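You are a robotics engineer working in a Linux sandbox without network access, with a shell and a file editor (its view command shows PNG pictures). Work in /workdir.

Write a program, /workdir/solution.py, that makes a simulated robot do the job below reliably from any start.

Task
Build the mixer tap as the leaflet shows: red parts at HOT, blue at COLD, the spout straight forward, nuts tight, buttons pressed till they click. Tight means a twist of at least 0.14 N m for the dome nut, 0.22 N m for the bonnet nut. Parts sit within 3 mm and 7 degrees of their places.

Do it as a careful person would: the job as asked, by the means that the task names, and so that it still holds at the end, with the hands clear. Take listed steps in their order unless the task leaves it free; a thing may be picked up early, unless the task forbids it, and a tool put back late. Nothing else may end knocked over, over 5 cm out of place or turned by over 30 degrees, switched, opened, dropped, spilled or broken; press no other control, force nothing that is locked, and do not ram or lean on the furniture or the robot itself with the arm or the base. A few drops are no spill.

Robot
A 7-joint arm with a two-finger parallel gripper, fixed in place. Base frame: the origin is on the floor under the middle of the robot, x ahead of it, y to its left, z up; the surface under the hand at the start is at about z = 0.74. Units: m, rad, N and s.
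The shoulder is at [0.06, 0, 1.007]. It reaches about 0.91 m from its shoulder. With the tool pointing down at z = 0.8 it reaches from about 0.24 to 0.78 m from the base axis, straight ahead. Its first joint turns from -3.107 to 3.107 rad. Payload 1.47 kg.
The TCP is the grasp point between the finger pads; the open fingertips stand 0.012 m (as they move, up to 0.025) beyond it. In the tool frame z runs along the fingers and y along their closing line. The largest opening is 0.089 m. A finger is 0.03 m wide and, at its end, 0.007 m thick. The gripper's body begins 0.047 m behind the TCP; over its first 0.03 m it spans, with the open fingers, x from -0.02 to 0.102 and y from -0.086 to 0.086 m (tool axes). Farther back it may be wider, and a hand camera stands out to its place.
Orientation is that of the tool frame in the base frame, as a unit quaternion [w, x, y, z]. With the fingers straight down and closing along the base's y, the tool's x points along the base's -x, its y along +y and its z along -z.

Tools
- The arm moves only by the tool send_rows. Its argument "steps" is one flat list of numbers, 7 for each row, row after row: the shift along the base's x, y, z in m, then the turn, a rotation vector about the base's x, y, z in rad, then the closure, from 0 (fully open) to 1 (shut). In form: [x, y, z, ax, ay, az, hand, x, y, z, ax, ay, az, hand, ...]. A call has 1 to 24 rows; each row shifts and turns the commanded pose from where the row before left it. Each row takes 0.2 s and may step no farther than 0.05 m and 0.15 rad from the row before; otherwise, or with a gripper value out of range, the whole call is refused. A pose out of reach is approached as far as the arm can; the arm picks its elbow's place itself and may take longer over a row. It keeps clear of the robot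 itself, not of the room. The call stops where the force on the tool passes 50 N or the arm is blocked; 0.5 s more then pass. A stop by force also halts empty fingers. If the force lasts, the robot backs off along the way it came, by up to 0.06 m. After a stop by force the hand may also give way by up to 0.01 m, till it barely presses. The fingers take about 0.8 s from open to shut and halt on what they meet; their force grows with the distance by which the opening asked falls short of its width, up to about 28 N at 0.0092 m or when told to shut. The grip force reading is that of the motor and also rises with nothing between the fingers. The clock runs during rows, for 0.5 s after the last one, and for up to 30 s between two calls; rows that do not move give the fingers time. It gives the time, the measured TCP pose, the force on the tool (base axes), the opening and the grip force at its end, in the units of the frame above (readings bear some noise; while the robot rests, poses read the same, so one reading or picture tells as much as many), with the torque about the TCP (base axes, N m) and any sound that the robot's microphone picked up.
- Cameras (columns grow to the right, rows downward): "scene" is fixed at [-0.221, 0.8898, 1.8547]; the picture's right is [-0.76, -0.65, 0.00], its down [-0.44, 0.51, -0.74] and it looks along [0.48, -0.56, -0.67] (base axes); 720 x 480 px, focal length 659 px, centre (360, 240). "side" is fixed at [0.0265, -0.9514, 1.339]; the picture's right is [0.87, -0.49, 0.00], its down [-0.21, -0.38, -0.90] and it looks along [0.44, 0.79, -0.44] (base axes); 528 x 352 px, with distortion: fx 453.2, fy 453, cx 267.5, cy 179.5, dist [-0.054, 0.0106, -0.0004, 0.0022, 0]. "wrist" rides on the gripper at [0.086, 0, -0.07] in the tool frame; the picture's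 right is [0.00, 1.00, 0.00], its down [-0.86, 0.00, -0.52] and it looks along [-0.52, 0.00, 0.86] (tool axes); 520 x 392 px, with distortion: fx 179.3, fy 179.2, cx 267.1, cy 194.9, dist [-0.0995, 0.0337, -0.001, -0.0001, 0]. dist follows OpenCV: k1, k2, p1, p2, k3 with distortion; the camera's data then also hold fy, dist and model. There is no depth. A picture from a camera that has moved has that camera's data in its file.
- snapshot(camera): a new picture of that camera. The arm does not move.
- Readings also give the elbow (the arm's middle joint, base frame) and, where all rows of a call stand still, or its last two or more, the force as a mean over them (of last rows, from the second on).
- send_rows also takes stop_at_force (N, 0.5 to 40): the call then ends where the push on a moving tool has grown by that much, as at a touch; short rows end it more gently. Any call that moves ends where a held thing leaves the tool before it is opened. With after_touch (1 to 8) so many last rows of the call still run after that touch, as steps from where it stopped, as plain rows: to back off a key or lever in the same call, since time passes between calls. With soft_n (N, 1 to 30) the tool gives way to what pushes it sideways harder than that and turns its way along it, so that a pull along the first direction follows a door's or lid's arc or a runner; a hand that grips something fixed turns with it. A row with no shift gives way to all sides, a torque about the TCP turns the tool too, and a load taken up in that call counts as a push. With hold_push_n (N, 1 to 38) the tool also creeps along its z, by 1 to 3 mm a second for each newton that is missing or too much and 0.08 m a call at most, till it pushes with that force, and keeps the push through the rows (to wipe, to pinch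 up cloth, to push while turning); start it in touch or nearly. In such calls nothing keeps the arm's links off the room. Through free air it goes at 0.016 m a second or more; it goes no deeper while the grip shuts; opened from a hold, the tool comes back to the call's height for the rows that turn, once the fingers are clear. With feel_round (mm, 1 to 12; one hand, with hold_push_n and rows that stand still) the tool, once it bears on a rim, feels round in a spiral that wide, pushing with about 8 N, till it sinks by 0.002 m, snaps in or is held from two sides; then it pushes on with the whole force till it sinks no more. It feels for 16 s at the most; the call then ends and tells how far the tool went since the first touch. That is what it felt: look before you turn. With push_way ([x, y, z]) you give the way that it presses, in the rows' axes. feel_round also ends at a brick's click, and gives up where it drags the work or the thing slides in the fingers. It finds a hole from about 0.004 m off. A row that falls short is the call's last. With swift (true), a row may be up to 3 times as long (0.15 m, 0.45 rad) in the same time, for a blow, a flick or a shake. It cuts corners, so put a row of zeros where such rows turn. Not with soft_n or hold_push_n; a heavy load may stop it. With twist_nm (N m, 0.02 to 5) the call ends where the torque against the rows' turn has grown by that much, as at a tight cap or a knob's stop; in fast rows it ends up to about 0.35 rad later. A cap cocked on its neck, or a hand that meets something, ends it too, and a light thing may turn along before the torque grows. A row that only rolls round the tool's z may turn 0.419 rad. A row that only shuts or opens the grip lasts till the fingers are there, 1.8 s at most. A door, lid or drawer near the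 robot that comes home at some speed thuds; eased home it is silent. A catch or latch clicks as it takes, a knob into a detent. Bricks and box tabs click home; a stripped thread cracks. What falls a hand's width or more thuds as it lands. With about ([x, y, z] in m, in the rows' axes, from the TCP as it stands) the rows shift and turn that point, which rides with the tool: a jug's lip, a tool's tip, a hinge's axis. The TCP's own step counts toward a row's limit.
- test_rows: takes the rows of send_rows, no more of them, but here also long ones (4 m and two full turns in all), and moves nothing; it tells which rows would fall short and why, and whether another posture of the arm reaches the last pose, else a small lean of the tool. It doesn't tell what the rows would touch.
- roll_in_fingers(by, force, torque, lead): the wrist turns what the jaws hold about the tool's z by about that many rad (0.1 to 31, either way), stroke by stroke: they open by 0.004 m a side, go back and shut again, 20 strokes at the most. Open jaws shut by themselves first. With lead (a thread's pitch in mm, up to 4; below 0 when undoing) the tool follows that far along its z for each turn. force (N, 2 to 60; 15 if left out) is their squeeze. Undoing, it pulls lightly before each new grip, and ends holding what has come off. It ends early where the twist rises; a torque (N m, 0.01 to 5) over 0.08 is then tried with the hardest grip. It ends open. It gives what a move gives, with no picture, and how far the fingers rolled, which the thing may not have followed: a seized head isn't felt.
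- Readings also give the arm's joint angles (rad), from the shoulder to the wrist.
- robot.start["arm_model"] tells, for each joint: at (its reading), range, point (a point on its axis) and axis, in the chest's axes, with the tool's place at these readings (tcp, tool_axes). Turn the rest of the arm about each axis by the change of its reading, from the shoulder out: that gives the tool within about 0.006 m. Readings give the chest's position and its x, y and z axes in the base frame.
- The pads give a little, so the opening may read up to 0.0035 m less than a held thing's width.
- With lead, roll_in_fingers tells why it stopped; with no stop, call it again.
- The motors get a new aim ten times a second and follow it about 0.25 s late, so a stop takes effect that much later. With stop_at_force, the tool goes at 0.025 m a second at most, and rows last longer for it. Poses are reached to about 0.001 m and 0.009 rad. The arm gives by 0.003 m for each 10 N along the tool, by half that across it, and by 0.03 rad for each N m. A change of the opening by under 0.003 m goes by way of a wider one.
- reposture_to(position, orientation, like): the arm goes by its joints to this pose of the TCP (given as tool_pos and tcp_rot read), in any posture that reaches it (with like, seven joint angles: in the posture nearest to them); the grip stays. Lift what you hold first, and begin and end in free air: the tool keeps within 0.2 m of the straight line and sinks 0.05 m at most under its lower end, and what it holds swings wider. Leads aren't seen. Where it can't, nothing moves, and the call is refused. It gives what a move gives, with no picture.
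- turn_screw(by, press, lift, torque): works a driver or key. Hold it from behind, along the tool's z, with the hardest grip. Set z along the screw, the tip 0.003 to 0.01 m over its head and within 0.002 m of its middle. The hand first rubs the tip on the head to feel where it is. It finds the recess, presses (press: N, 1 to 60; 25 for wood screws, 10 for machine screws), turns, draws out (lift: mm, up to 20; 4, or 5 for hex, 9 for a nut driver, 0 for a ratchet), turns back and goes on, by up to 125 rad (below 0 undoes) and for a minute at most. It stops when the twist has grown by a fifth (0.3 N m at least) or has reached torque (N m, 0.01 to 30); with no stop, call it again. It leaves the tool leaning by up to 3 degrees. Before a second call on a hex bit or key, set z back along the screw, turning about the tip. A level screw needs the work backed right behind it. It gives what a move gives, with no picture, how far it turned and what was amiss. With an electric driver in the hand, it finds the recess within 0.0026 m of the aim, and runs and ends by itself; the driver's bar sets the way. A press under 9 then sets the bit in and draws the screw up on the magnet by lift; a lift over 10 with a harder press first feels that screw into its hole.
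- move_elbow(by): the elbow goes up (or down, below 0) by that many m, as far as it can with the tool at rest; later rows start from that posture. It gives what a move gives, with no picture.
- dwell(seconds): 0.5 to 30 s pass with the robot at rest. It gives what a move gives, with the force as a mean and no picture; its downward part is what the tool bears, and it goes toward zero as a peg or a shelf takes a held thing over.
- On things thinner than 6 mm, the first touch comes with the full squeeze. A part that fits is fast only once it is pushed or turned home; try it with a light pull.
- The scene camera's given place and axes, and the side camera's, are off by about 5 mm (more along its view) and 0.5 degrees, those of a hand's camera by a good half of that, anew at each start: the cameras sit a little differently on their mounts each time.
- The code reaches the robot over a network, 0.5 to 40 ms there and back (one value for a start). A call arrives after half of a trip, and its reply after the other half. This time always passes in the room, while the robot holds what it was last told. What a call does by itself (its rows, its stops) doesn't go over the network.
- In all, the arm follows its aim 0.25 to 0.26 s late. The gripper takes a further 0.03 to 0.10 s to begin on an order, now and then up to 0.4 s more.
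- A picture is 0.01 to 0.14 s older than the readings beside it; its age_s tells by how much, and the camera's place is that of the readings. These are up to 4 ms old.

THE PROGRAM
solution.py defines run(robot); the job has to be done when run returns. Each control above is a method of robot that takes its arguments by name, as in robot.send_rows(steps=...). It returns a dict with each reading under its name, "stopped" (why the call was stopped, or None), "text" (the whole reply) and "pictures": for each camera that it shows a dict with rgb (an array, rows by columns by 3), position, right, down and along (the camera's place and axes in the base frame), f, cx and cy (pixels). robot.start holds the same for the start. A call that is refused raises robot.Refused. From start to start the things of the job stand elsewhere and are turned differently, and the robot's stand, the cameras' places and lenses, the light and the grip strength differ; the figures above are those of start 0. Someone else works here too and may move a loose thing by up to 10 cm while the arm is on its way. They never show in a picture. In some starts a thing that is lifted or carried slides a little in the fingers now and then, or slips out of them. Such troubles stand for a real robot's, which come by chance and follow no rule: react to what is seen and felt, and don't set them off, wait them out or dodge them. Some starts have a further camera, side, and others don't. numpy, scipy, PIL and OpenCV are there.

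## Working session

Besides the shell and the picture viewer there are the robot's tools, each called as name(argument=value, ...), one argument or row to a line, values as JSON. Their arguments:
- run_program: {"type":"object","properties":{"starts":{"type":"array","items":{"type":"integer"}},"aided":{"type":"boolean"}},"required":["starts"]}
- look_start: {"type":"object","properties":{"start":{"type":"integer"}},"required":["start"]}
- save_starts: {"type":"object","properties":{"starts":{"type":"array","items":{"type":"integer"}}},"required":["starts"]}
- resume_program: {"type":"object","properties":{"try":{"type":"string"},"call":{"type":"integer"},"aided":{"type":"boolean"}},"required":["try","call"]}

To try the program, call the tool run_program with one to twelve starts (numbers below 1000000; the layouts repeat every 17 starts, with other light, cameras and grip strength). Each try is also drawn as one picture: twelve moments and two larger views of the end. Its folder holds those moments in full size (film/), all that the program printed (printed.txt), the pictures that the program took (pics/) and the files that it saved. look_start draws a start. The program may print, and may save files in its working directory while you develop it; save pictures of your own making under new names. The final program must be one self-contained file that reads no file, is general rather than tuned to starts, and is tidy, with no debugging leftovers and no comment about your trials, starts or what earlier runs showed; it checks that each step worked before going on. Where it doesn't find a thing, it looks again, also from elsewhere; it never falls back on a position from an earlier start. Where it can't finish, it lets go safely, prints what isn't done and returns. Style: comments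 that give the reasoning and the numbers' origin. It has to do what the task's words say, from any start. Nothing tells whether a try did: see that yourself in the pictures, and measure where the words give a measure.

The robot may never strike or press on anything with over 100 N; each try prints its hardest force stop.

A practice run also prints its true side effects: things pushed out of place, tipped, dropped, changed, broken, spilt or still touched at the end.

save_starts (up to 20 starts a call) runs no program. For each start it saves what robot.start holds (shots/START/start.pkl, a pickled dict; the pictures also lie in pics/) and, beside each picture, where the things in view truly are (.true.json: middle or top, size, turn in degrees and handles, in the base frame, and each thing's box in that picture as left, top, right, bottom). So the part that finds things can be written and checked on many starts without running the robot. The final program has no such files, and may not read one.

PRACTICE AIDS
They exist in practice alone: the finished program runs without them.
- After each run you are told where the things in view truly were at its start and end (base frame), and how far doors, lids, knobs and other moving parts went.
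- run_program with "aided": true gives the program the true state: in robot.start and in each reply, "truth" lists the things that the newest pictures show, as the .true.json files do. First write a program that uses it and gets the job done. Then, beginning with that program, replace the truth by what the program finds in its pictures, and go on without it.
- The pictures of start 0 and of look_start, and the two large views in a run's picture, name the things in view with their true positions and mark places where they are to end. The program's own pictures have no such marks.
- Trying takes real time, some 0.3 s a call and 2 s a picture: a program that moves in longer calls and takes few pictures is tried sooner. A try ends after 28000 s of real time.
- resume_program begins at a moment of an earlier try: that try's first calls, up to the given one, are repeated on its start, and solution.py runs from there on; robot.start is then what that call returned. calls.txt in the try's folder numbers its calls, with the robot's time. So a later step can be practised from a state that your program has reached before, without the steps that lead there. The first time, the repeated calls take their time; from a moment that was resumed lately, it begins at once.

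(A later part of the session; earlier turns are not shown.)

```bash
cd /workdir/w; cat src/b_view.py src/c_parts.py
```

```text
# ---------------------------------------------------------------------------------------------
# Pictures
# ---------------------------------------------------------------------------------------------

class View:
    """A picture with its camera. `mount` is the camera's error: shift and turn in its own axes.
    `fingers` are the corners of the boxes that hide part of the picture."""

    def __init__(self, picture, mount=np.zeros(6), fingers=()):
        self.picture = picture  #D
        self.rgb = picture["rgb"].astype(np.float32)
        axes = np.column_stack([picture["right"], picture["down"], picture["along"]])
        self.given = np.array(picture["position"], float), Rot.from_matrix(axes).as_matrix()
        self.focal = np.array([picture["f"], picture.get("fy", picture["f"])])
        self.centre = np.array([picture["cx"], picture["cy"]]) - 0.5  # counted from a pixel's edge
        self.lens = np.array(picture.get("dist", np.zeros(5)), float)
        self.remount(mount)
        self.hidden = np.zeros((800, 800), np.uint8)   # by slope of the line of sight, -2 to 2
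        for box in fingers:
            cv2.fillConvexPoly(self.hidden, cv2.convexHull(np.int32(200 * self.slopes(box) + 400)), 1)
            self.hidden[540:] = 1   # the gripper's body
        self.hidden = cv2.dilate(self.hidden, np.ones((13, 13)))

    def remount(self, mount):
        place, axes = self.given
        self.eye = place + axes @ mount[:3]
        self.axes = axes @ Rot.from_rotvec(mount[3:]).as_matrix()

    def slopes(self, points):
        local = (np.asarray(points) - self.eye) @ self.axes
        return np.where(local[..., 2:] > 1e-3, local[..., :2] / np.maximum(local[..., 2:], 1e-3), -9)

    def project(self, points):
        """Pixels of the points; far outside the picture for what is beside or behind the camera."""
        x, y = np.moveaxis(np.clip(self.slopes(points), -3, 3), -1, 0)
        k1, k2, p1, p2, k3 = self.lens
        r2 = x * x + y * y
        gain = np.where(r2 < 5, 1 + r2 * (k1 + r2 * (k2 + r2 * k3)), 9)
        bent = np.stack([x * gain + 2 * p1 * x * y + p2 * (r2 + 2 * x * x),
                         y * gain + p1 * (r2 + 2 * y * y) + 2 * p2 * x * y], -1)
        return bent * self.focal + self.centre

    def shows(self, points):
        """Whether the points are in the picture and clear of the fingers."""
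        pixels, cells = self.project(points), np.int32(np.clip(200 * self.slopes(points) + 400, 0, 799))
        inside = ((pixels > 3) & (pixels < np.array(self.rgb.shape[1::-1]) - 4)).all(-1)
        return inside & (self.hidden[cells[..., 1], cells[..., 0]] == 0)

    def sample(self, image, pixels, how=cv2.INTER_LINEAR):
        return cv2.remap(image, pixels.astype(np.float32), None, how)

    def normals(self, points, ways):
        along = self.project(points + 1e-4 * ways) - self.project(points)
        return along[:, ::-1] * [1, -1] / (np.linalg.norm(along, axis=1, keepdims=True) + 1e-9)

    @cached_property
    def crests(self):
        """Where edges run, as the products of the gradient's two parts, scaled so that a faint edge
        counts nearly as much as a highlight's. Hue is stressed: grey may be as bright as the table."""
        red, green, blue = cv2.split(cv2.GaussianBlur(self.rgb, (0, 0), 0.7))
        smooth = np.dstack([1.5 * green, 3 * (red - green), 3 * (blue - green)])
        x, y = (cv2.Sobel(smooth, -1, *order) / 8 for order in ((1, 0), (0, 1)))
        products = np.dstack([(x * x).sum(2), (x * y).sum(2), (y * y).sum(2)])
        return products / (cv2.dilate(products[..., 0] + products[..., 2], np.ones((3, 3))) + 30)[..., None]

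    def support(self, points, ways):
        """How well edges follow each of several like outlines (outlines, points, 3), from 0 to 1."""
        x, y = self.normals(points[len(points) // 2], ways).T
        crests = self.sample(self.crests, self.project(points))
        return (crests * np.column_stack([x * x, 2 * x * y, y * y])).sum(2).mean(1)

    def edges(self, points, ways, reach):
        """The best edge within `reach` pixels across an outline, for each of its points.

        Returns the edges' pixels, the outline's normals in the picture and the edges' contrast.
        """
        pixels, normal = self.project(points), self.normals(points, ways)
        offsets = np.arange(-reach - 0.75, reach + 0.76, 0.25)
        profile = self.sample(self.rgb, pixels[:, None] + offsets[:, None] * normal[:, None], cv2.INTER_CUBIC)
        slope = np.linalg.norm(profile[:, 4:] - profile[:, :-4], axis=2)
        before, here, after, offsets = slope[:, :-2], slope[:, 1:-1], slope[:, 2:], offsets[3:-3]
        merit = here * (here > before) * (here >= after) * np.exp(-0.5 * (offsets / reach) ** 2)
        best = np.arange(len(points)), merit.argmax(1)
        curve = np.minimum(before[best] - 2 * here[best] + after[best], -1e-6)
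        offset = offsets[best[1]] + 0.25 * np.clip(0.5 * (before[best] - after[best]) / curve, -1, 1)
        return pixels + offset[:, None] * normal, normal, merit[best] * self.shows(points)


def fit_outline(views, outline, guess, reaches, prior=None):
    """Fits the numbers that place `outline(numbers, view)` to the edges, looking ever closer.

    Returns them with the share of the outline in sight that lies within 0.8 pixels of an edge.
    """
    numbers = np.array(guess, float)
    for reach in reaches:
        found = [view.edges(*outline(numbers, view), reach) for view in views]

        def misfit(trial):
            parts = [((view.project(outline(trial, view)[0]) - pixels) * normal).sum(1)[contrast > 6]
                     for view, (pixels, normal, contrast) in zip(views, found)]
            return np.concatenate(parts + [(trial - guess) * (1.0 if prior is None else prior)])

        numbers = least_squares(misfit, numbers, loss="cauchy", f_scale=reach / 5, x_scale="jac",
                                max_nfev=12).x
    hits = np.sum(np.abs(misfit(numbers)[:-len(numbers)]) < 0.8)
    in_sight = sum(view.shows(outline(numbers, view)[0]).sum() for view in views)
    return numbers, hits / max(in_sight, 1)


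def grid(middle, yaw, reach, step):
    """A level grid of points round `middle`, `reach` far along and across `yaw`."""
    along, across = (np.arange(-round(r / step), round(r / step) + 1) * step for r in reach)
    return (middle + along[:, None, None] * heading(yaw)
            + across[None, :, None] * heading(yaw + np.pi / 2))


# ---------------------------------------------------------------------------------------------
# The tap body
# ---------------------------------------------------------------------------------------------

# Measured in calibrated pictures and by touch. The tap's own axes: u points away from the robot,
# v to the left, from the middle post.
BOARD_HALF = (0.0442, 0.1343)
BOARD_TOP = 0.779
SEAT_V = 0.076
SEAT_RIM = (0.0123, 0.0153)
SEAT_TOP = 0.8322
POST_RADIUS = 0.0066
POST_TOP = 0.8718


@dataclass
class Tap:
    middle: np.ndarray
    yaw: float

    def point(self, u, v, z):
        return at_height(self.middle + about_z(self.yaw).apply([u, v, 0]), z)

    def local(self, points):
        return (np.asarray(points) - self.middle) @ about_z(self.yaw).as_matrix()


def spot_board(view):
    """Where the wooden board is, to a few cm: (score up to 2, Tap). It is matched as a frame of
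    wood, round the metal in its middle, with green table round that."""
    step = 0.004
    points = grid(np.array([0.4, 0.0, BOARD_TOP]), 0.0, (0.7, 1.0), step)
    pixels = view.project(points)
    red, green, blue = np.moveaxis(view.sample(view.rgb, pixels) + 1, -1, 0)
    seen = view.shows(points)
    wood = np.float32(seen & (red > 1.12 * green) & (green > 1.15 * blue) & (red < 1.8 * green))
    table = np.float32(seen & (green > 1.04 * red) & (green > blue))
    best = (-np.inf, None)
    for yaw in np.radians(np.arange(-90, 90, 3)):
        u, v, _ = np.moveaxis(np.abs(grid(np.zeros(3), -yaw, (0.18, 0.18), step)), -1, 0)
        board = (u < 0.045) & (v < 0.135)
        frame = np.float32(board & ((u > 0.028) | (v > 0.108)))
        border = np.float32(~board & (u < 0.065) & (v < 0.155))
        score = (cv2.filter2D(wood - table, -1, frame / frame.sum())
                 + cv2.filter2D(table, -1, border / border.sum()))
        cell = np.unravel_index(score.argmax(), score.shape)
        if score[cell] > best[0]:
            best = (score[cell], Tap(at_height(points[cell], 0), yaw))
    return best


def tap_outline(tap, eye, fine):
    """The board's upper edges that stand against the table and, if `fine`, the seats and post."""
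    pieces = []
    for axis in (0, 1):
        for side in (-1, 1):
            if side * tap.local(eye)[axis] < BOARD_HALF[axis]:
                points = np.full(((40, 16)[axis], 3), BOARD_TOP)
                points[:, axis] = side * BOARD_HALF[axis]
                points[:, 1 - axis] = np.linspace(-0.92, 0.92, len(points)) * BOARD_HALF[1 - axis]
                pieces.append((points, np.tile(side * np.eye(3)[axis], (len(points), 1))))
    if fine:
        pieces += [circle((0, v, SEAT_TOP), r, 32) for v in (-SEAT_V, SEAT_V) for r in SEAT_RIM]
        pieces.append(circle((0, 0, POST_TOP), POST_RADIUS, 24))
    points, outward = (np.vstack(part) for part in zip(*pieces))
    return points, np.cross(UP, outward)


def fit_tap(views, rough):
    """The tap's place and the camera's mount together, from views with the hand rolled three ways.

    Returns the tap, the mount and the share of the outline that lies on edges.
    """
    numbers = np.array([*rough.middle[:2], rough.yaw, 0, 0, 0, 0, 0, 0])
    # The mount is known to be right to about 3 mm and 0.3 degrees.
    prior = np.array([1, 1, 1, 100, 100, 100, 100, 100, 100])
    for fine, reaches in ((False, (12, 8, 5)), (True, (4, 2.5, 1.5, 1.5))):
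        models = {view: tap_outline(rough, view.eye, fine) for view in views}

        def outline(trial, view):
            view.remount(trial[3:])
            points, ways = models[view]
            turn = about_z(trial[2]).as_matrix().T
            return points @ turn + [trial[0], trial[1], 0], ways @ turn

        numbers, share = fit_outline(views, outline, numbers, reaches, prior)
    return Tap(at_height(numbers, 0), numbers[2]), numbers[3:], share


def read_hot_side(tap, view):
    """The sign of v at the red label; the labels are on the board's front, under the seats."""
    warmth = {}
    for side in (-1, 1):
        label = np.array([[tap.point(-BOARD_HALF[0], side * SEAT_V + v, z) for v in np.linspace(-0.02, 0.02, 20)]
                          for z in np.linspace(0.751, 0.766, 8)])
        red, _, blue = view.sample(view.rgb, view.project(label)).mean((0, 1))
        warmth[side] = red / blue
    return max(warmth, key=warmth.get)


# ---------------------------------------------------------------------------------------------
# The parts, and the room that they and the hand take
# ---------------------------------------------------------------------------------------------

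def lathe(*profile, x=0):
    """Points on a round piece, from pairs of radius and height in mm."""
    return 0.001 * np.vstack([circle((x, 0, z), radius, 48)[0] for radius, z in profile])


def lobes(z, bevel=0, first=0, last=360):
    """Points on a handle's outline at that height in mm, between two angles in degrees."""
    angles = np.radians(np.arange(first, last + 1, 5))
    radii = 18.9 - bevel + 6.1 * np.cos(3 * angles) + 0.9 * np.cos(6 * angles)
    return 0.001 * (heading(angles) * radii[:, None] + z * UP)


def tube(radius, *line):
    """The straight pieces of a tube along a line of (x, z) in mm."""
    line = np.insert(np.array(line, float), 1, 0, axis=1)
    steps = np.diff(line, axis=0)
    rings = []
    for point, way in zip(line, np.gradient(line, np.cumsum([0, *np.linalg.norm(steps, axis=1)]), axis=0)):
        rings.append(0.001 * point + Rot.from_euler("y", np.arctan2(way[0], way[2])).apply(lathe((radius, 0))))
    return [np.vstack(pair) for pair in zip(rings, rings[1:])]


def cuboid(*spans):
    return 0.001 * np.array(list(product(*spans)), float)


@dataclass(frozen=True, eq=False)
class Kind:
    """Sizes are from calibrated pictures, the heights on the tap from touch."""
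    name: str
    radius: float
    height: float
    pieces: list        # (colour, points) of the convex pieces that it is made of
    top_rims: list = ()
    foot_rims: list = ()
    width: float = 0    # between the pads when it is held
    tips: float = 0     # height of the fingertips over its foot when it is held
    catch: float = 0    # its foot goes no lower than this on the tap unless it is well centred
    rest: float = 0     # where its foot comes to rest on the tap (a nut: on the start of its thread)
    push: float = 0     # enough to slide it on, too little to cock it in the fingers

    def __str__(self):
        return self.name

    @property
    def colour(self):
        return next(colour for colour, _ in self.pieces if colour != "mirror")


STEM_TOP = 0.882
RING = Kind(
    "bearing ring", 0.0185, 0.010, [("white", lathe((18.5, 0), (18.5, 10))), ("hole", lathe((9, 5)))],
    [lathe((18.5, 10)), lathe((11.3, 10))], [lathe((18.5, 0)), lathe((11.3, 0))],
    width=0.037, tips=0.002, catch=0.860, rest=0.816, push=4)
SPOUT = Kind(
    "spout", 0.0183, 0.034,
    [("mirror", lathe((18.3, 0), (18.3, 34))), ("chrome", lathe((18.3, 34))), ("mirror", lathe((11.3, 34))),
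     ("mirror", lathe((10.5, 0), (10.5, 13), x=150)),
     *[("chrome", piece) for piece in tube(8, (17, 17), (45, 17), (136, 39), (146, 36), (150, 27), (150, 12))]],
    [lathe((18.3, 34)), lathe((11.3, 34))], [lathe((11.3, 0))],
    width=0.016, tips=0.007, catch=0.855, rest=0.826, push=5)
DOME = Kind(
    "dome nut", 0.016, 0.021,
    [("mirror", lathe((16, 0), (16, 13))), ("chrome", lathe((16, 13), (14.5, 18), (8.8, 20.1), (3, 21)))],
    [], [lathe((16, 0)), lathe((9.3, 0))],
    width=0.032, tips=0.006, catch=0.872, rest=0.8696, push=4)
CARTRIDGES = [Kind(
    f"{colour} cartridge", 0.0108, 0.074,
    [(colour, lathe((10.8, 0), (10.8, 33))), ("brass", lathe((10.8, 33), (10.8, 37.5))),
     ("brass", lathe((4, 37.5), (3.5, 73.5)))], [lathe((10.8, 37.5)), lathe((3.5, 73.5))], [],
    width=0.008, tips=0.050, catch=0.833, rest=0.808, push=5) for colour in ("red", "blue")]
BONNET = Kind(
    "bonnet nut", 0.0194, 0.026, [("brass", lathe((19, 0), (19, 25), (18.8, 26)))],
    [lathe((18.8, 26)), lathe((4.9, 26))], [lathe((19, 0)), lathe((16.6, 0))],
    width=0.0385, tips=0.008, catch=0.833, rest=0.8284, push=5)
BELL = Kind(
    "bell cover", 0.0245, 0.030,
    [("mirror", lathe((24.6, 0), (22.8, 27))), ("chrome", lathe((22.8, 27), (22.3, 29), (5.3, 30)))],
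    [lathe((22.3, 29)), lathe((5.3, 30))], [lathe((24.5, 0)), lathe((21.9, 0))],
    width=0.049, tips=0.008, catch=0.850, rest=0.824, push=5)
HANDLE = Kind(
    "handle", 0.0255, 0.020,
    [("black", np.vstack([lobes(z, bevel, wing - 60, wing + 60) for z, bevel in ((0, 0), (17.5, 0), (19, 1))]
< truncated lines 304-312 >
... 60), (-25, 25), (0, 22)))])
LEAFLET = Kind("leaflet", 0.21, 0.265,
               [("any", np.vstack([cuboid([x], (-210, 210), [z]) for x, z in ((0, 0), (158, 265))]))])

LEAFLET_SLOPE = 265 / 158
LEAFLET_STAND = cuboid([193], (-210, 210), [0])
CARTRIDGE_BODY = 0.0375   # the coloured part; above it is the stem
STEM_RADIUS = 0.004
SPOUT_LENGTH = 0.161      # from the hub's axis to the far side of the nozzle
SPOUT_HOLD = 0.040        # held on its tube, near its centre of mass: by the hub it swings down
TUBE_HEIGHT = 0.017       # of the tube's middle there
# One pad lies on a wing's tip and the other across the two other wings, so the hole is off centre.
HANDLE_OFFSET = 0.0055
SPOUT_SPIN = np.radians(87)   # on its side it rests on its hub and its thinner nozzle


@dataclass(eq=False)
class Part:
    """`foot` is the middle of its underside. Its own z is its axis, its x the tube or a wing."""
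    kind: Kind
    foot: np.ndarray
    frame: Rot

    @property
    def axis(self):
        return self.frame.apply(UP)

    @property
    def yaw(self):
        return np.arctan2(*self.frame.apply([1, 0, 0])[1::-1])

    @property
    def upright(self):
        return self.axis[2] > 0.9

    @property
    def lying(self):
        return abs(self.axis[2]) < 0.5

    def point(self, local):
        return self.foot + self.frame.apply(local)

    def pieces(self):
        """Its pieces where they are, from the lowest up. Chrome shines only where it faces upwards."""
        if self.kind in (DOME, BELL) and not self.upright:
            depth = self.cloud[:, 2].max() - self.cloud[:, 2]
            return [("mirror", self.cloud), ("chrome", self.cloud[depth < 0.4 * self.kind.radius])]
        placed = [(colour, self.point(points)) for colour, points in self.kind.pieces]
        return sorted(placed, key=lambda piece: round(piece[1][:, 2].mean(), 4))

    def middles(self):
        return self.point([points.mean(0) for _, points in self.kind.pieces])

    def moved(self, shift, turn):
        return Part(self.kind, shift + turn.apply(self.foot), turn * self.frame)

    def flipped(self):
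        """The same outline with the ends exchanged."""
        return Part(self.kind, self.point(self.kind.height * UP), self.frame * Rot.from_rotvec([np.pi, 0, 0]))

    @cached_property
    def cloud(self):
        return self.point(np.vstack([points for _, points in self.kind.pieces]))

    @cached_property
    def solids(self):
        kind, middle = self.kind, self.point([0, 0, self.kind.height / 2])
        if kind is LEAFLET:   # with its stand behind it
            return [solid(self.point([0.1, 0, 0]), self.yaw, (0.1, kind.radius), TABLE + 0.1 * LEAFLET_SLOPE,
                          slope=LEAFLET_SLOPE)]
        if self.lying or kind is BLOCK:
            yaw = np.arctan2(*self.axis[1::-1]) if self.lying else self.yaw
            points = about_z(-yaw).apply(self.cloud)
            low, high = points.min(0), points.max(0)
            return [solid(about_z(yaw).apply((low + high) / 2), yaw, (high - low)[:2] / 2, high[2])]
        found = [solid(middle, 0, (0, 0), middle[2] + kind.height / 2, rounded=kind.radius)]
        if kind is SPOUT:   # the tube rises to 0.047; fingers fit under it once it is on the tap
            found += [solid(self.point([x, 0, 0]), self.yaw, (half, 0), self.foot[2] + top, 0.009,
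                            self.foot[2] - 0.002) for x, half, top in ((0.03, 0.02, 0.035), (0.1, 0.052, 0.047))]
        return found

    def skin(self):
        """Points on its outside, for when it is carried."""
        kind = self.kind
        top = CARTRIDGE_BODY if kind in CARTRIDGES else kind.height
        points = [circle((0, 0, z), kind.radius, 10)[0] for z in (0, top)] + [[[0, 0, kind.height]]]
        if kind is SPOUT:
            points += [[[x, y, 0] for x in np.linspace(0.03, SPOUT_LENGTH, 10) for y in (-0.008, 0.008)]]
        return self.point(np.vstack(points))


def standing(kind, foot, yaw=0.0):
    return Part(kind, np.array(foot, float), about_z(yaw))


def resting(kind, middle, frame):
    """A part turned like that on the table, with the middle of its axis over `middle`."""
    lowest = min(frame.apply(points)[:, 2].min() for _, points in kind.pieces)
    return Part(kind, at_height(middle - frame.apply(kind.height / 2 * UP), TABLE - lowest), frame)


def laid(kind, middle, towards, spin=np.pi):
    """A part on its side, its top pointing `towards`; `spin` is about its own axis."""
    return resting(kind, middle, Rot.from_euler("ZYZ", [towards, np.pi / 2, spin]))


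def settled(part):
    """The part once it has tipped the rest of the way onto its foot, or dropped onto the table."""
    frame = Rot.align_vectors([UP], [part.axis])[0] * part.frame if part.upright else part.frame
    return resting(part.kind, part.point(part.kind.height / 2 * UP), frame)


def solid(middle, yaw, half, top, rounded=0.0, bottom=-1.0, slope=0.0):
    """An upright box with rounded corners; its top may rise along `yaw`."""
    return (middle[0], middle[1], yaw, *half, rounded, top, bottom, slope)


def stray_solid(spot):
    """Room for an unknown thing as large as most of the parts."""
    return solid(spot, 0, (0, 0), TABLE + 0.03, rounded=0.015)


def clearance(points, solids):
    """The least distance from any of the points to any of the solids."""
    points = np.reshape(points, (-1, 3))
    least, low, high = 1.0, points.min(0), points.max(0)
    for x, y, yaw, half_u, half_v, rounded, top, bottom, slope in solids:
        span = np.hypot(half_u, half_v) + rounded + 0.03
        if x + span < low[0] or x - span > high[0] or y + span < low[1] or y - span > high[1]:
            continue
        dx, dy = points[:, 0] - x, points[:, 1] - y
        u, v = dx * np.cos(yaw) + dy * np.sin(yaw), dy * np.cos(yaw) - dx * np.sin(yaw)
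        aside = np.hypot(np.maximum(abs(u) - half_u, 0), np.maximum(abs(v) - half_v, 0)) - rounded
        over = np.maximum((points[:, 2] - top - slope * u) / np.hypot(1, slope), bottom - points[:, 2])
        apart = np.maximum(aside, over) if rounded else np.where(aside > 0, np.maximum(aside, over), over)
        least = min(least, apart.min())
    return least


def finger_boxes(opening):
    """Spans along x, y and z in the tool frame."""
    tip, pad = tip_length(opening), opening / 2
    # A finger thickens towards its joints: (thickness, from, to) behind its tip.
    finger = ((0.008, 0, 0.02), (0.012, 0.02, 0.04), (0.025, 0.04, 0.052), (0.036, 0.052, 0.065),
              (0.042, 0.065, 0.11))
    return [((-0.015, 0.015), (side * pad, side * (pad + thick)), (tip - to, tip - start))
            for thick, start, to in finger for side in (-1, 1)]


@lru_cache(None)
def hand_skin(opening):
    """Points on the outside of fingers, gripper, camera and wrist, in the tool frame."""
    boxes = finger_boxes(opening) + [
        ((-0.02, 0.02), (-0.045, 0.045), (-0.077, -0.047)), ((-0.038, 0.038), (-0.045, 0.045), (-0.13, -0.077)),
        ((0.062, 0.105), (-0.019, 0.019), (-0.13, -0.047)), ((-0.065, 0.06), (-0.05, 0.05), (-0.3, -0.13))]
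    points = []
    for box in boxes:
        spacing = 0.01 if box[2][1] > -0.1 else 0.03
        counts = [int(np.ceil(abs(b - a) / spacing)) + 1 for a, b in box]
        cells = np.argwhere(np.ones(counts)) / (np.array(counts) - 1)
        on_edge = np.isin(cells, (0, 1)).sum(1) + (cells[:, 2] == 1) >= 2
        points.append(np.array(box)[:, 0] + cells[on_edge] * np.diff(box).T)
    return np.vstack(points)


@dataclass
class Grasp:
    """A pose of the tool at a part, and how wide the fingers are to close and to come in."""
    part: Part
    point: np.ndarray
    frame: Rot
    width: float
    lean: float = 0.0
    exact: bool = False

    @property
    def opening(self):
        return self.width + 0.012

    def backed(self, by):
        return self.point - by * self.frame.apply(UP)

    def carried_to(self, part):
        """The same hold with the part standing elsewhere."""
        turn = part.frame * self.part.frame.inv()
        return replace(self, part=part, point=part.foot + turn.apply(self.point - self.part.foot),
                       frame=turn * self.frame)

    def righted(self):
        """How the part is turned once the tool has swung back, if that helps to stand it up."""
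        part, along = self.part, self.frame.apply(UP)
        if part.lying and along @ part.axis < -0.4:
            # The spout tips onto its foot from 40 degrees; a finger would be under it at the end.
            angle = np.pi / 2 - (0.35 if part.kind is SPOUT else 0)
            return Rot.from_rotvec(angle * np.cross(part.axis, UP)) * part.frame
        # A handle lies still only on two wings.
        if part.axis[2] < -0.5 and self.lean > 0.8 and (
                part.kind is not HANDLE or np.cos(3 * (face_of(self.frame) - part.yaw)) < -0.95):
            return Rot.from_rotvec(-np.pi / 2 * self.frame.apply([0, 1, 0])) * part.frame
        return None

    def lowest(self):
        return self.point[2] + self.frame.apply(hand_skin(self.opening))[:, 2].min()

    def in_tool(self):
        back = self.frame.inv()
        return self.part.moved(-back.apply(self.point), back)

    def room(self, solids):
        """The open hand's clearance there and on its way in; below 0 if the arm can't get there."""
        if not (reachable(self.point, self.frame) and reachable(self.backed(HOVER), self.frame)):
            return -1.0
        if self.lowest() < TABLE - 0.002:
            return -1.0
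        skin = self.frame.apply(hand_skin(self.opening))
        return clearance([self.backed(by) + skin for by in (0, HOVER / 3, HOVER / 1.5, HOVER)], solids)


HOVER = 0.09   # from this far back the camera sees the whole part over the fingertips


def pinch(part, where, width, face, lean, exact):
    """Takes a part with the fingertips' lowest corner at the height of `where`. The more the tool
    leans, the nearer to that corner the part is held, so that the pads still cover it."""
    frame = tool_frame(face, lean)
    on_pad = -0.012 * np.clip(lean / 0.7, -1, 1)
    lift = (0.015 - abs(on_pad)) * abs(np.sin(lean))
    return Grasp(part, where + lift * UP - frame.apply([on_pad, 0, tip_length(width)]), frame, width,
                 lean, exact)


def grasps(part, lean, exact=False):
    """The ways to take the part with that lean; if `exact`, only those that serve to fit it."""
    kind = part.kind
    if kind is SPOUT:
        # On its side it is taken leaning towards its top, on its foot leaning towards the robot.
        found, tube = [], heading(part.yaw)
        towards = np.arctan2(*-part.axis[1::-1]) if part.lying else azimuth(part.foot)
        along = tool_frame(towards, lean).apply(UP)
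        behind = tip_length(kind.width) - (0.006 if part.lying else TUBE_HEIGHT - kind.tips)
        for side in (1, -1):
            closing = side * np.cross(tube, along) / np.linalg.norm(np.cross(tube, along))
            frame = Rot.from_matrix(np.column_stack([np.cross(closing, along), closing, along]))
            # With the camera on the nozzle's side, joint 7 could not bring the spout to its place.
            if not exact or frame.apply([1, 0, 0]) @ tube < 0:
                found.append(Grasp(part, part.point([SPOUT_HOLD, 0, TUBE_HEIGHT]) - behind * along, frame,
                                   kind.width, lean, exact))
        return found
    if part.lying:
        faces = np.arctan2(*part.axis[1::-1]) + np.array([np.pi, 0])
    elif kind is HANDLE:
        faces = part.yaw + np.radians(np.arange(30, 360, 60) if exact else np.arange(0, 360, 10))
    else:
        faces = np.radians(np.arange(0, 360, 10))
    found = []
    for face in faces:
        closing = heading(face + np.pi / 2)
        where = part.point([0, 0, 0.7 * CARTRIDGE_BODY if kind in CARTRIDGES else kind.height / 2])
        across = part.cloud @ closing
        if part.lying:   # the pads reach well under its widest line
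            where[2] = max(part.cloud[across > across.max() - 1e-4, 2].mean() - 0.008, TABLE + 0.002)
        else:
            where[2] = part.cloud[:, 2].min() + kind.tips
            if kind is HANDLE:
                where += HANDLE_OFFSET * np.sin(3 * (face - part.yaw)) * closing
            if lean > 0:   # the fingertips are to reach a little past where the pads will touch
                touched = part.cloud[[across.argmin(), across.argmax()]].mean(0)
                where += np.sin(lean) * ((touched - where) @ heading(face) + 0.002) * heading(face)
        found.append(pinch(part, where, np.ptp(across) if part.lying or kind is HANDLE else kind.width,
                           face, lean, exact))
    return found


ENOUGH_ROOM = 0.004   # pose and picture errors together stay well under this
AMPLE_ROOM = 0.015


def best_grasp(candidates, solids, least=ENOUGH_ROOM):
    """The candidate with the most room, up to what is ample, and then with the least roll."""
    rated = [(min(room, AMPLE_ROOM) - 0.001 * abs(wrap(azimuth(g.point) - face_of(g.frame))), i)
             for i, g in enumerate(candidates) if (room := g.room(solids)) >= least]
    return candidates[max(rated)[1]] if rated else None


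def next_grasp(part, solids):
    """From straight above if the part stands; else leaning far, so that a swing back rights it."""
    if part.upright:
        return best_grasp(grasps(part, 0.0, True), solids)
    found = [g for lean in ((0.5, 0.45) if part.kind is SPOUT else (1.1, 1.0)) for g in grasps(part, lean)]
    return best_grasp([g for g in found if g.righted()], solids)


def any_grasp(part, solids, least=ENOUGH_ROOM):
    """Just to move the part: leaning as little as gives room, or as reaches it."""
    found = [grasp for lean in (0.0, 0.3, -0.3, 0.45, 0.6, 0.7, 0.8, 0.9, 1.0, 1.1)
             if (grasp := best_grasp(grasps(part, lean), solids, least))]
    return max(found, key=lambda g: min(g.room(solids), AMPLE_ROOM) - 0.005 * abs(g.lean), default=None)


TABLE_U, TABLE_V = (-0.30, 0.40), 0.62   # the table's edges in the tap's axes; behind it is a wall
# The tap body in mm: boxes by their half sizes along u and v, then its three sockets by their radius.
TAP_BOXES = (((45, 135), 0, 40), ((12, 158), 0, 7), ((26, 102), 40, 52), ((19, 95), 52, 77))
TAP_SOCKETS = ((-SEAT_V, 18, 93), (0, 11, 132), (SEAT_V, 18, 93))


def tap_solids(tap):
    found = [solid(tap.middle, tap.yaw, 0.001 * np.array(half), TABLE + 0.001 * top) for half, _, top in TAP_BOXES]
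    found += [solid(tap.point(0, v, 0), 0, (0, 0), TABLE + 0.001 * top, 0.001 * r) for v, r, top in TAP_SOCKETS]
    return found + [solid(tap.point(TABLE_U[1] + 0.1, 0, 0), tap.yaw, (0.1, 1.0), 2.0)]


def tap_clouds(tap):
    found = [cuboid((-u, u), (-v, v), heights) for (u, v), *heights in TAP_BOXES]
    found += [lathe((r, 70), (r, top)) + [0, v, 0] for v, r, top in TAP_SOCKETS]
    return [tap.point(0, 0, TABLE) + about_z(tap.yaw).apply(points) for points in found]
```

```bash
cd /workdir/w; cat src/d_see.py; sed -n 82,100p src/c_parts.py
```

```text
# ---------------------------------------------------------------------------------------------
# Finding the parts
# ---------------------------------------------------------------------------------------------

# Mean and spread of log(red / green), log(blue / green) and log(green), each less the table's own
# nearby, which takes out the light and the camera's cast. Measured on the things themselves.
COLOURS = {
    "table": ((0.0, 0.0, -0.1), (0.035, 0.035, 0.22)),
    "black": ((0.11, 0.10, -0.5), (0.06, 0.06, 0.6)),
    "white": ((0.13, 0.10, 0.55), (0.06, 0.07, 0.35)),
    "chrome": ((0.14, 0.09, 0.3), (0.06, 0.07, 0.5)),
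    "brass": ((0.32, -0.7, 0.0), (0.13, 0.35, 0.8)),
    "wood": ((0.37, -0.33, 0.0), (0.08, 0.2, 0.6)),
    "red": ((1.1, -0.05, -0.7), (0.3, 0.13, 0.6)),
    "blue": ((-0.43, 0.55, -0.2), (0.22, 0.17, 0.6)),
}
CELL = 0.002
CHART_LEVEL = TABLE + 0.015   # half way up most parts, so that the views agree on where they are


class Chart:
    """A picture redrawn as the table from above, as votes for each colour.

    A vote is positive where the colour shows, negative where bare table does, and nil where the
    table is hidden. Near and steep parts of the view count most, as they have the most pixels.
    """

    def __init__(self, view, tap):
        self.tap, self.eye = tap, view.eye
        points = grid(tap.point(np.mean(TABLE_U), 0, CHART_LEVEL), tap.yaw,
                      (np.ptp(TABLE_U) / 2 + 0.2, TABLE_V + 0.2), CELL)
        self.corner = tap.local(points[0, 0])[:2]
        pixels = view.project(points)
        density = (view.eye[2] - TABLE) * 0.31 ** 2 / np.linalg.norm(points - view.eye, axis=2) ** 3
        table = np.array([tap.point(u, v, TABLE) for u in TABLE_U for v in (-TABLE_V, TABLE_V)])
        on_table = cv2.erode(self.fill(np.zeros(density.shape, np.uint8), table, 1), np.ones((13, 13)))
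        self.weight = np.float32(np.minimum(density, 1.5) * (density > 0.12) * view.shows(points) * on_table)

        red, green, blue = cv2.split(np.log(cv2.GaussianBlur(view.sample(view.rgb, pixels), (0, 0), 0.6) + 4))
        tones = np.dstack([red - green, blue - green, green])
        bare = np.float32((self.weight > 0) & (tones[..., 0] < -0.02) & (tones[..., 1] < 0))
        for _ in range(3):   # the table's own tone nearby, ever more strictly from bare table alone
            sums = np.dstack([tones * bare[..., None], bare])
            local = cv2.blur(sums, (61, 61)) + 0.05 * np.float32(cv2.mean(sums)) / (bare.mean() + 1e-6)
            relative = tones - local[..., :3] / (local[..., 3:] + 1e-6)
            bare = self.likeness(relative, "table") * (self.weight > 0)
        self.votes = {"any": 1 - 2 * bare, "mirror": 0.5 - 0.7 * bare,   # chrome sides mirror the table
                      "hole": np.tanh(1 - 5 * relative[..., 2])}
        for colour in COLOURS.keys() - {"table"}:
            self.votes[colour] = (1.3 * self.likeness(relative, colour) - 0.3) * (1 - bare) - bare

    @staticmethod
    def likeness(tones, colour):
        """From 1 at the colour's mean, by a half at two spreads from it, to 0."""
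        mean, spread = np.float32(COLOURS[colour])
        return 1 / (1 + (np.square((tones - mean) / spread).sum(-1) / 4) ** 2)

    def shadow(self, points):
        """Where the points show in the chart, as column and row."""
        drop = np.maximum(self.eye[2] - points[..., 2:], 0.02)
        seen = self.eye + (points - self.eye) * (self.eye[2] - CHART_LEVEL) / drop
        return ((self.tap.local(seen)[..., :2] - self.corner) / CELL)[..., ::-1]

    def fill(self, image, points, value, origin=0):
        hull = cv2.convexHull(np.int32(np.round(16 * (self.shadow(points) - origin))))
        return cv2.fillConvexPoly(image, hull, value, cv2.LINE_8, 4)

    def cover(self, clouds, margin):
        """Takes the votes away from where known things show."""
        hidden = np.zeros(self.weight.shape, np.uint8)
        for points in clouds:
            self.fill(hidden, points, 1)
        self.weight[cv2.dilate(hidden, np.ones((2 * margin + 1,) * 2)) > 0] = 0

    def match(self, pieces, reach):
        """Votes for these pieces, and the most there could be, for shifts of up to `reach` cells."""
        result = np.zeros((2, 2 * reach + 1, 2 * reach + 1), np.float32)
        shadow = self.shadow(np.vstack([points for _, points in pieces]))
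        low = np.maximum(np.floor(shadow.min(0)), reach).astype(int)
        high = np.minimum(np.ceil(shadow.max(0)) + 1, np.array(self.weight.shape[::-1]) - reach).astype(int)
        window = np.s_[low[1] - reach:high[1] + reach, low[0] - reach:high[0] + reach]
        if (high <= low).any() or not self.weight[window].any():
            return result
        colours = list(dict.fromkeys(colour for colour, _ in pieces))
        labels = np.zeros((high - low)[::-1], np.uint8)
        for colour, points in pieces:
            self.fill(labels, points, 1 + colours.index(colour), low)
        for label, colour in enumerate(colours, 1):
            result[0] += cv2.matchTemplate(self.votes[colour][window] * self.weight[window],
                                           np.float32(labels == label), cv2.TM_CCORR)
        result[1] = cv2.matchTemplate(self.weight[window], np.float32(labels > 0), cv2.TM_CCORR)
        return result


def match(part, charts, reach):
    """Shifts the part by up to `reach` to where it has most votes.

    Returns those votes, their share of the most there could be, and the shifted part.
    """
    cells, pieces = round(reach / CELL), part.pieces()
    votes, most = sum(chart.match(pieces, cells) for chart in charts)
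    best = np.unravel_index(votes.argmax(), votes.shape)
    shift = about_z(charts[0].tap.yaw).apply([*(np.array(best) - cells) * CELL, 0])
    return votes[best], votes[best] / (most[best] + 1e-6), part.moved(shift, Rot.identity())


def find_leaflet(charts, views):
    """Its sheet is matched anywhere behind the tap, then fitted by its lower corners' edges."""
    tap = charts[0].tap
    _, share, rough = max((match(standing(LEAFLET, tap.point(0.17, 0, TABLE), tap.yaw + turn), charts, 0.12)
                           for turn in np.radians(np.arange(-21, 22, 3))), key=lambda result: result[0])
    if share < 0.6:
        return None
    left, right, left_top, right_top = LEAFLET.pieces[0][1]
    ends = ((left, right), (left, (left + left_top) / 2), (right, (right + right_top) / 2))
    points = np.vstack([np.linspace(a, b, 30) for a, b in ends])
    ways = np.repeat([b - a for a, b in ends], 30, 0)

    def placed(numbers):
        return standing(LEAFLET, at_height(numbers, TABLE), numbers[2])

    numbers, _ = fit_outline(views, lambda n, _: (placed(n).point(points), placed(n).frame.apply(ways)),
                             [*rough.foot[:2], rough.yaw], (6, 3, 2))
    say('leaflet', share, _, tap.local(placed(numbers).foot), np.degrees(numbers[2] - tap.yaw))  #D
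    return placed(numbers)


@lru_cache(None)
def poses(kind):
    """The ways a thing can rest on the table, with its first piece over the origin."""
    def turns(span, step):
        return np.radians(np.arange(0, span, step))

    yaws = {SPOUT: turns(360, 5), HANDLE: turns(120, 10), BLOCK: turns(180, 5)}.get(kind, [0.0])
    found = [standing(kind, TABLE * UP, yaw) for yaw in yaws]
    if kind is SPOUT:
        found += [laid(kind, np.zeros(3), yaw, spin) for yaw in yaws for spin in (-SPOUT_SPIN, SPOUT_SPIN)]
    elif kind is not BLOCK:   # which end of a short part is which only a close look tells
        yaws = turns(360, 10) if kind in CARTRIDGES else turns(180, 15)
        spins = (np.pi, 0) if kind is HANDLE else (np.pi,)   # on two wings or on one
        found += [laid(kind, np.zeros(3), yaw, spin) for yaw in yaws for spin in spins]
    return [part.moved(-at_height(part.middles()[0], 0), Rot.identity()) for part in found]


def standing_out(charts, colour):
    """The mean over the charts of the votes in favour of a colour."""
    votes = sum(chart.weight * np.maximum(chart.votes[colour], 0) for chart in charts)
    return votes / (sum(chart.weight for chart in charts) + 0.05)


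def spots(charts, least):
    """Places where something not yet covered stands out from the table by at least that much."""
    blurred = cv2.GaussianBlur(standing_out(charts, "any"), (0, 0), 3.5)
    cells = np.argwhere((blurred > least) & (blurred == cv2.dilate(blurred, np.ones((11, 11)))))
    return [charts[0].tap.point(*(charts[0].corner + cell * CELL), 0) for cell in cells]


def find_things(charts, wanted):
    """Explains what stands out from the table by the wanted kinds.

    Returns the things found, and the places of whatever else stands out.
    """
    tap, corner = charts[0].tap, charts[0].corner

    def cells(points):
        return tuple(np.int32((tap.local(points)[..., :2] - corner) / CELL).T)

    def explain(spot):
        """For each kind, its votes and best pose there. Parts mostly stand, so that wins a tie."""
        best = {kind: (0, None) for kind in wanted}
        for kind in best:
            for pose in poses(kind) if shown[kind.colour][cells(spot)] > 0.15 else ():
                if shown["any"][cells(spot + pose.middles())].min() > 0.25:
                    votes, share, part = match(pose.moved(spot, Rot.identity()), charts, 0.014)
                    votes *= 1 if part.upright else 0.9
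                    if share > 0.15 and votes > best[kind][0]:   # true matches have 0.3 or more
                        best[kind] = (votes, part)
        return *max(best.values(), key=lambda result: result[0]), best, spot

    # The best explanation goes first and takes its votes along, so that none is counted twice.
    shown = {colour: cv2.dilate(standing_out(charts, colour), np.ones((9, 9))) for colour in charts[0].votes}
    queue, things = [explain(spot) for spot in spots(charts, 0.22)], []
    while queue:
        queue.sort(key=lambda entry: entry[0])
        votes, part, best, spot = queue.pop()
        if votes < 15:   # a button seen just once, from afar, has more
            break
        if match(part, charts, 0)[0] < 0.85 * votes:
            queue.append(explain(spot))
            continue
        things.append((best, spot))
        for chart in charts:
            chart.cover([points for _, points in part.pieces()], 2)
    # Ring and dome nut look much alike from afar; that there is just one of each settles it.
    votes = np.reshape([[best[kind][0] for kind in wanted] for best, _ in things], (-1, len(wanted)))
    named = {i: things[i][0][wanted[j]][1] for i, j in zip(*linear_sum_assignment(-np.log1p(votes)))
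             if votes[i, j] > 0}
    for i, part in named.items(): part.score = (things[i][0][part.kind][0], match(part, charts, 0)[1]); part.second = max((v / part.score[0], k.name[:4]) for k, (v, _) in [*things[i][0].items(), (LEAFLET, (0, 0))] if k is not part.kind)  #D
    return list(named.values()), [spot for i, (_, spot) in enumerate(things) if i not in named] + spots(charts, 0.5)


def outline_of(part, eye):
    """Where the part should show edges from there: its silhouette and the rims that face the eye.

    Returns points and the outline's direction at each, in the part's own axes.
    """
    eye = part.frame.inv().apply(eye - part.foot)
    sight = Rot.align_vectors([UP], [part.kind.pieces[0][1].mean(0) - eye])[0]

    def flat(points):
        seen = sight.apply(points - eye)
        return seen[:, :2] / seen[:, 2:] * np.linalg.norm(eye)

    def dotted(loop):
        loop = np.vstack([loop, loop[:1]])
        length = np.cumsum([0, *np.linalg.norm(np.diff(loop, axis=0), axis=1)])
        marks = np.arange(0, length[-1], 0.0012)
        here, ahead = (np.column_stack([np.interp(marks + by, length, x) for x in loop.T]) for by in (0, 1e-4))
        return np.hstack([here, (ahead - here) / 1e-4])

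    def inside(points, loop):
        corners = flat(loop)
        sides = np.roll(corners, -1, 0) - corners
        normals = sides[:, ::-1] * [1, -1] / (np.linalg.norm(sides, axis=1, keepdims=True) + 1e-12)
        return (flat(points) @ normals.T - (corners * normals).sum(1) < 1e-4).all(1)

    loops = [points[cv2.convexHull(np.float32(1000 * flat(points)), returnPoints=False)[:, 0]]
             for colour, points in part.kind.pieces if colour != "hole"]
    found = []
    for i, loop in enumerate(loops):
        dots = dotted(loop)
        # Step just outside the piece: where another one goes on from there, no edge shows.
        outside = dots[:, :3] + 0.02 * (dots[:, :3] - loop.mean(0))
        found.append(dots[~np.any([inside(outside, other) & (j != i) for j, other in enumerate(loops)], 0)])
    rims = part.kind.top_rims if eye[2] > part.kind.height + 0.02 else part.kind.foot_rims if eye[2] < -0.02 else ()
    return np.hsplit(np.vstack(found + [dotted(rim) for rim in rims]), 2)


def fit_part(part, view, axes, pivot, spans, spreads):
    """Fits a part to the picture's edges by two shifts and a turn about `pivot`, along and about
    the three `axes`. They are searched for within `spans`, and likelier within `spreads`.

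    Returns the part and the share of its outline that lies on edges.
    """
    points, ways = outline_of(part, view.eye)
    points, ways = part.point(points) - pivot, part.frame.apply(ways)
    in_sight = view.shows(points + pivot)
    if in_sight.mean() < 0.4:
        return part, 0.0
    points, ways = points[in_sight], ways[in_sight]

    def outline(numbers, _=None):
        turn = Rot.from_rotvec(numbers[2] * axes[2])
        return pivot + turn.apply(points) + numbers[:2] @ axes[:2], turn.apply(ways)

    steps = 0.0006, 0.0006, 0.001 / np.linalg.norm(points, axis=1).max()   # under a pixel each
    a, b, turns = (np.arange(-(span // step), span // step + 1) * step for span, step in zip(spans, steps))
    shifts, trials = np.array(list(product(a, b))), []
    for turn in turns:
        turned, turned_ways = outline(np.array([0, 0, turn]))
        numbers = np.column_stack([shifts, np.full(len(shifts), turn)])
        merit = (view.support(turned + (shifts @ axes[:2])[:, None], turned_ways)
                 - 0.02 * np.log1p(np.square(numbers / spreads)).sum(1))
        trials.append((merit.max(), numbers[merit.argmax()]))
    numbers, share = fit_outline([view], outline, max(trials, key=lambda trial: trial[0])[1], (1.5, 1.2),
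                                 1 / np.array(spreads))
    turn = Rot.from_rotvec(numbers[2] * axes[2])
    return part.moved(pivot - turn.apply(pivot) + numbers[:2] @ axes[:2], turn), share


def fit_on_table(part, view):
    """From a place that is right to a few mm."""
    turn = 0.07 if part.kind is SPOUT else 0.2 if part.lying or part.kind is HANDLE else 0
    return fit_part(part, view, np.eye(3), part.middles().mean(0), (0.005, 0.005, turn),
                    (0.005, 0.005, turn + 1e-4))


def evidence(part, view):
    """The pixels of the part's outline that edges follow count for it, the others against it."""
    points, ways = outline_of(part, view.eye)
    points, ways = part.point(points), part.frame.apply(ways)
    once = np.unique(np.round(view.project(points)), axis=0, return_index=True)[1]
    once = once[view.shows(points[once])]
    return len(once) and len(once) * (view.support(points[None, once], ways[once])[0] - 0.3)


def bore_is_chamfered(handle, view):
    """A handle's ends look alike but for a chamfer round the hole of its underside. There the tone
    differs from the face's by 0.12 or more of what the hole's does; on top by 0.08 at most."""
    def rim(numbers, _):
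        points, outward = circle(at_height(numbers, TABLE + 0.0195), numbers[2], 32)
        return points, np.cross(UP, outward)

    middle = fit_outline([view], rim, [*handle.foot[:2], 0.0048], (2, 1.5, 1.2))[0][:2]
    rings = np.array([rim([*middle, radius], view)[0] for radius in (0.002, 0.0056, 0.008)])
    hole, chamfer, face = view.sample(np.log(view.rgb.mean(2) + 4), view.project(rings))
    return np.mean(abs(face - chamfer)) > 0.1 * np.median(face - hole)


def find_pose(part, chart, view):
    """Tries all the ways that a part which may have tumbled can rest about there."""
    kind, middle = part.kind, at_height(part.middles()[0], 0)
    rough = sorted((match(pose.moved(middle, Rot.identity()), [chart], 0.03) for pose in poses(kind)),
                   key=lambda result: -result[0])
    trials = [p for *_, p in rough if p.upright][:1] + [p for *_, p in rough if p.lying][:4]
    if kind in (DOME, BONNET, BELL, *BUTTONS):
        trials += [trial.flipped() for trial in trials]

    def merit(trial):
        # Highlights on the dome nut can pass for the rim of its hole, by up to 17; the true rim gives 30.
        doubt = 22 if kind is DOME and trial.axis[2] < -0.5 else 0
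        # On its side the ends are hard to tell apart. A wrong guess shows once the part stands.
        doubt += 12 if trial.lying and trial.axis @ part.axis < 0 else 0
        return evidence(trial, view) + 0.3 * match(trial, [chart], 0)[0] - doubt

    best = max((fit_on_table(trial, view)[0] for trial in trials), key=merit)
    if kind is HANDLE and (bore_is_chamfered(best, view) if best.upright else best.axis @ part.axis < 0):
        return best.flipped()
    return best


def fit_in_hand(part, view, point, frame):
    """Between the pads a part can slide two ways and swing about their closing line."""
    return fit_part(part, view, frame.apply(np.eye(3)[[0, 2, 1]]), point, (0.012, 0.02, 0.15),
                    (0.001, 0.001, 0.015))
    [("mirror", lathe((24.6, 0), (22.8, 27))), ("chrome", lathe((22.8, 27), (22.3, 29), (5.3, 30)))],
    [lathe((22.3, 29)), lathe((5.3, 30))], [lathe((24.5, 0)), lathe((21.9, 0))],
    width=0.049, tips=0.008, catch=0.850, rest=0.824, push=5)
HANDLE = Kind(
    "handle", 0.0255, 0.020,
    [("black", np.vstack([lobes(z, bevel, wing - 60, wing + 60) for z, bevel in ((0, 0), (17.5, 0), (19, 1))]
                         + [lathe((1, 0), (1, 20))])) for wing in (0, 120, 240)],
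    [lobes(19, 1), lathe((4.2, 19.5))], [lobes(0), lathe((5.4, 0))],
    width=0.0427, tips=0.004, catch=STEM_TOP, rest=0.854, push=9)
BUTTONS = [Kind(
    f"{colour} button", 0.009, 0.012, [(colour, lathe((8.6, 0), (8.8, 11.2), (7, 12)))],
    [lathe((8.7, 11.4))], [lathe((8.6, 0)), lathe((4.7, 0))],
    width=0.018, tips=0.003, catch=STEM_TOP, rest=0.8745, push=6) for colour in ("red", "blue")]
# Not parts of the tap, but in the way: the wooden block, and the leaflet from its lower edge.
BLOCK = Kind("wooden block", 0.065, 0.022, [("wood", cuboid((-60, 60), (-25, 25), (0, 22)))])
LEAFLET = Kind("leaflet", 0.21, 0.265,
               [("any", np.vstack([cuboid([x], (-210, 210), [z]) for x, z in ((0, 0), (158, 265))]))])

LEAFLET_SLOPE = 265 / 158
```

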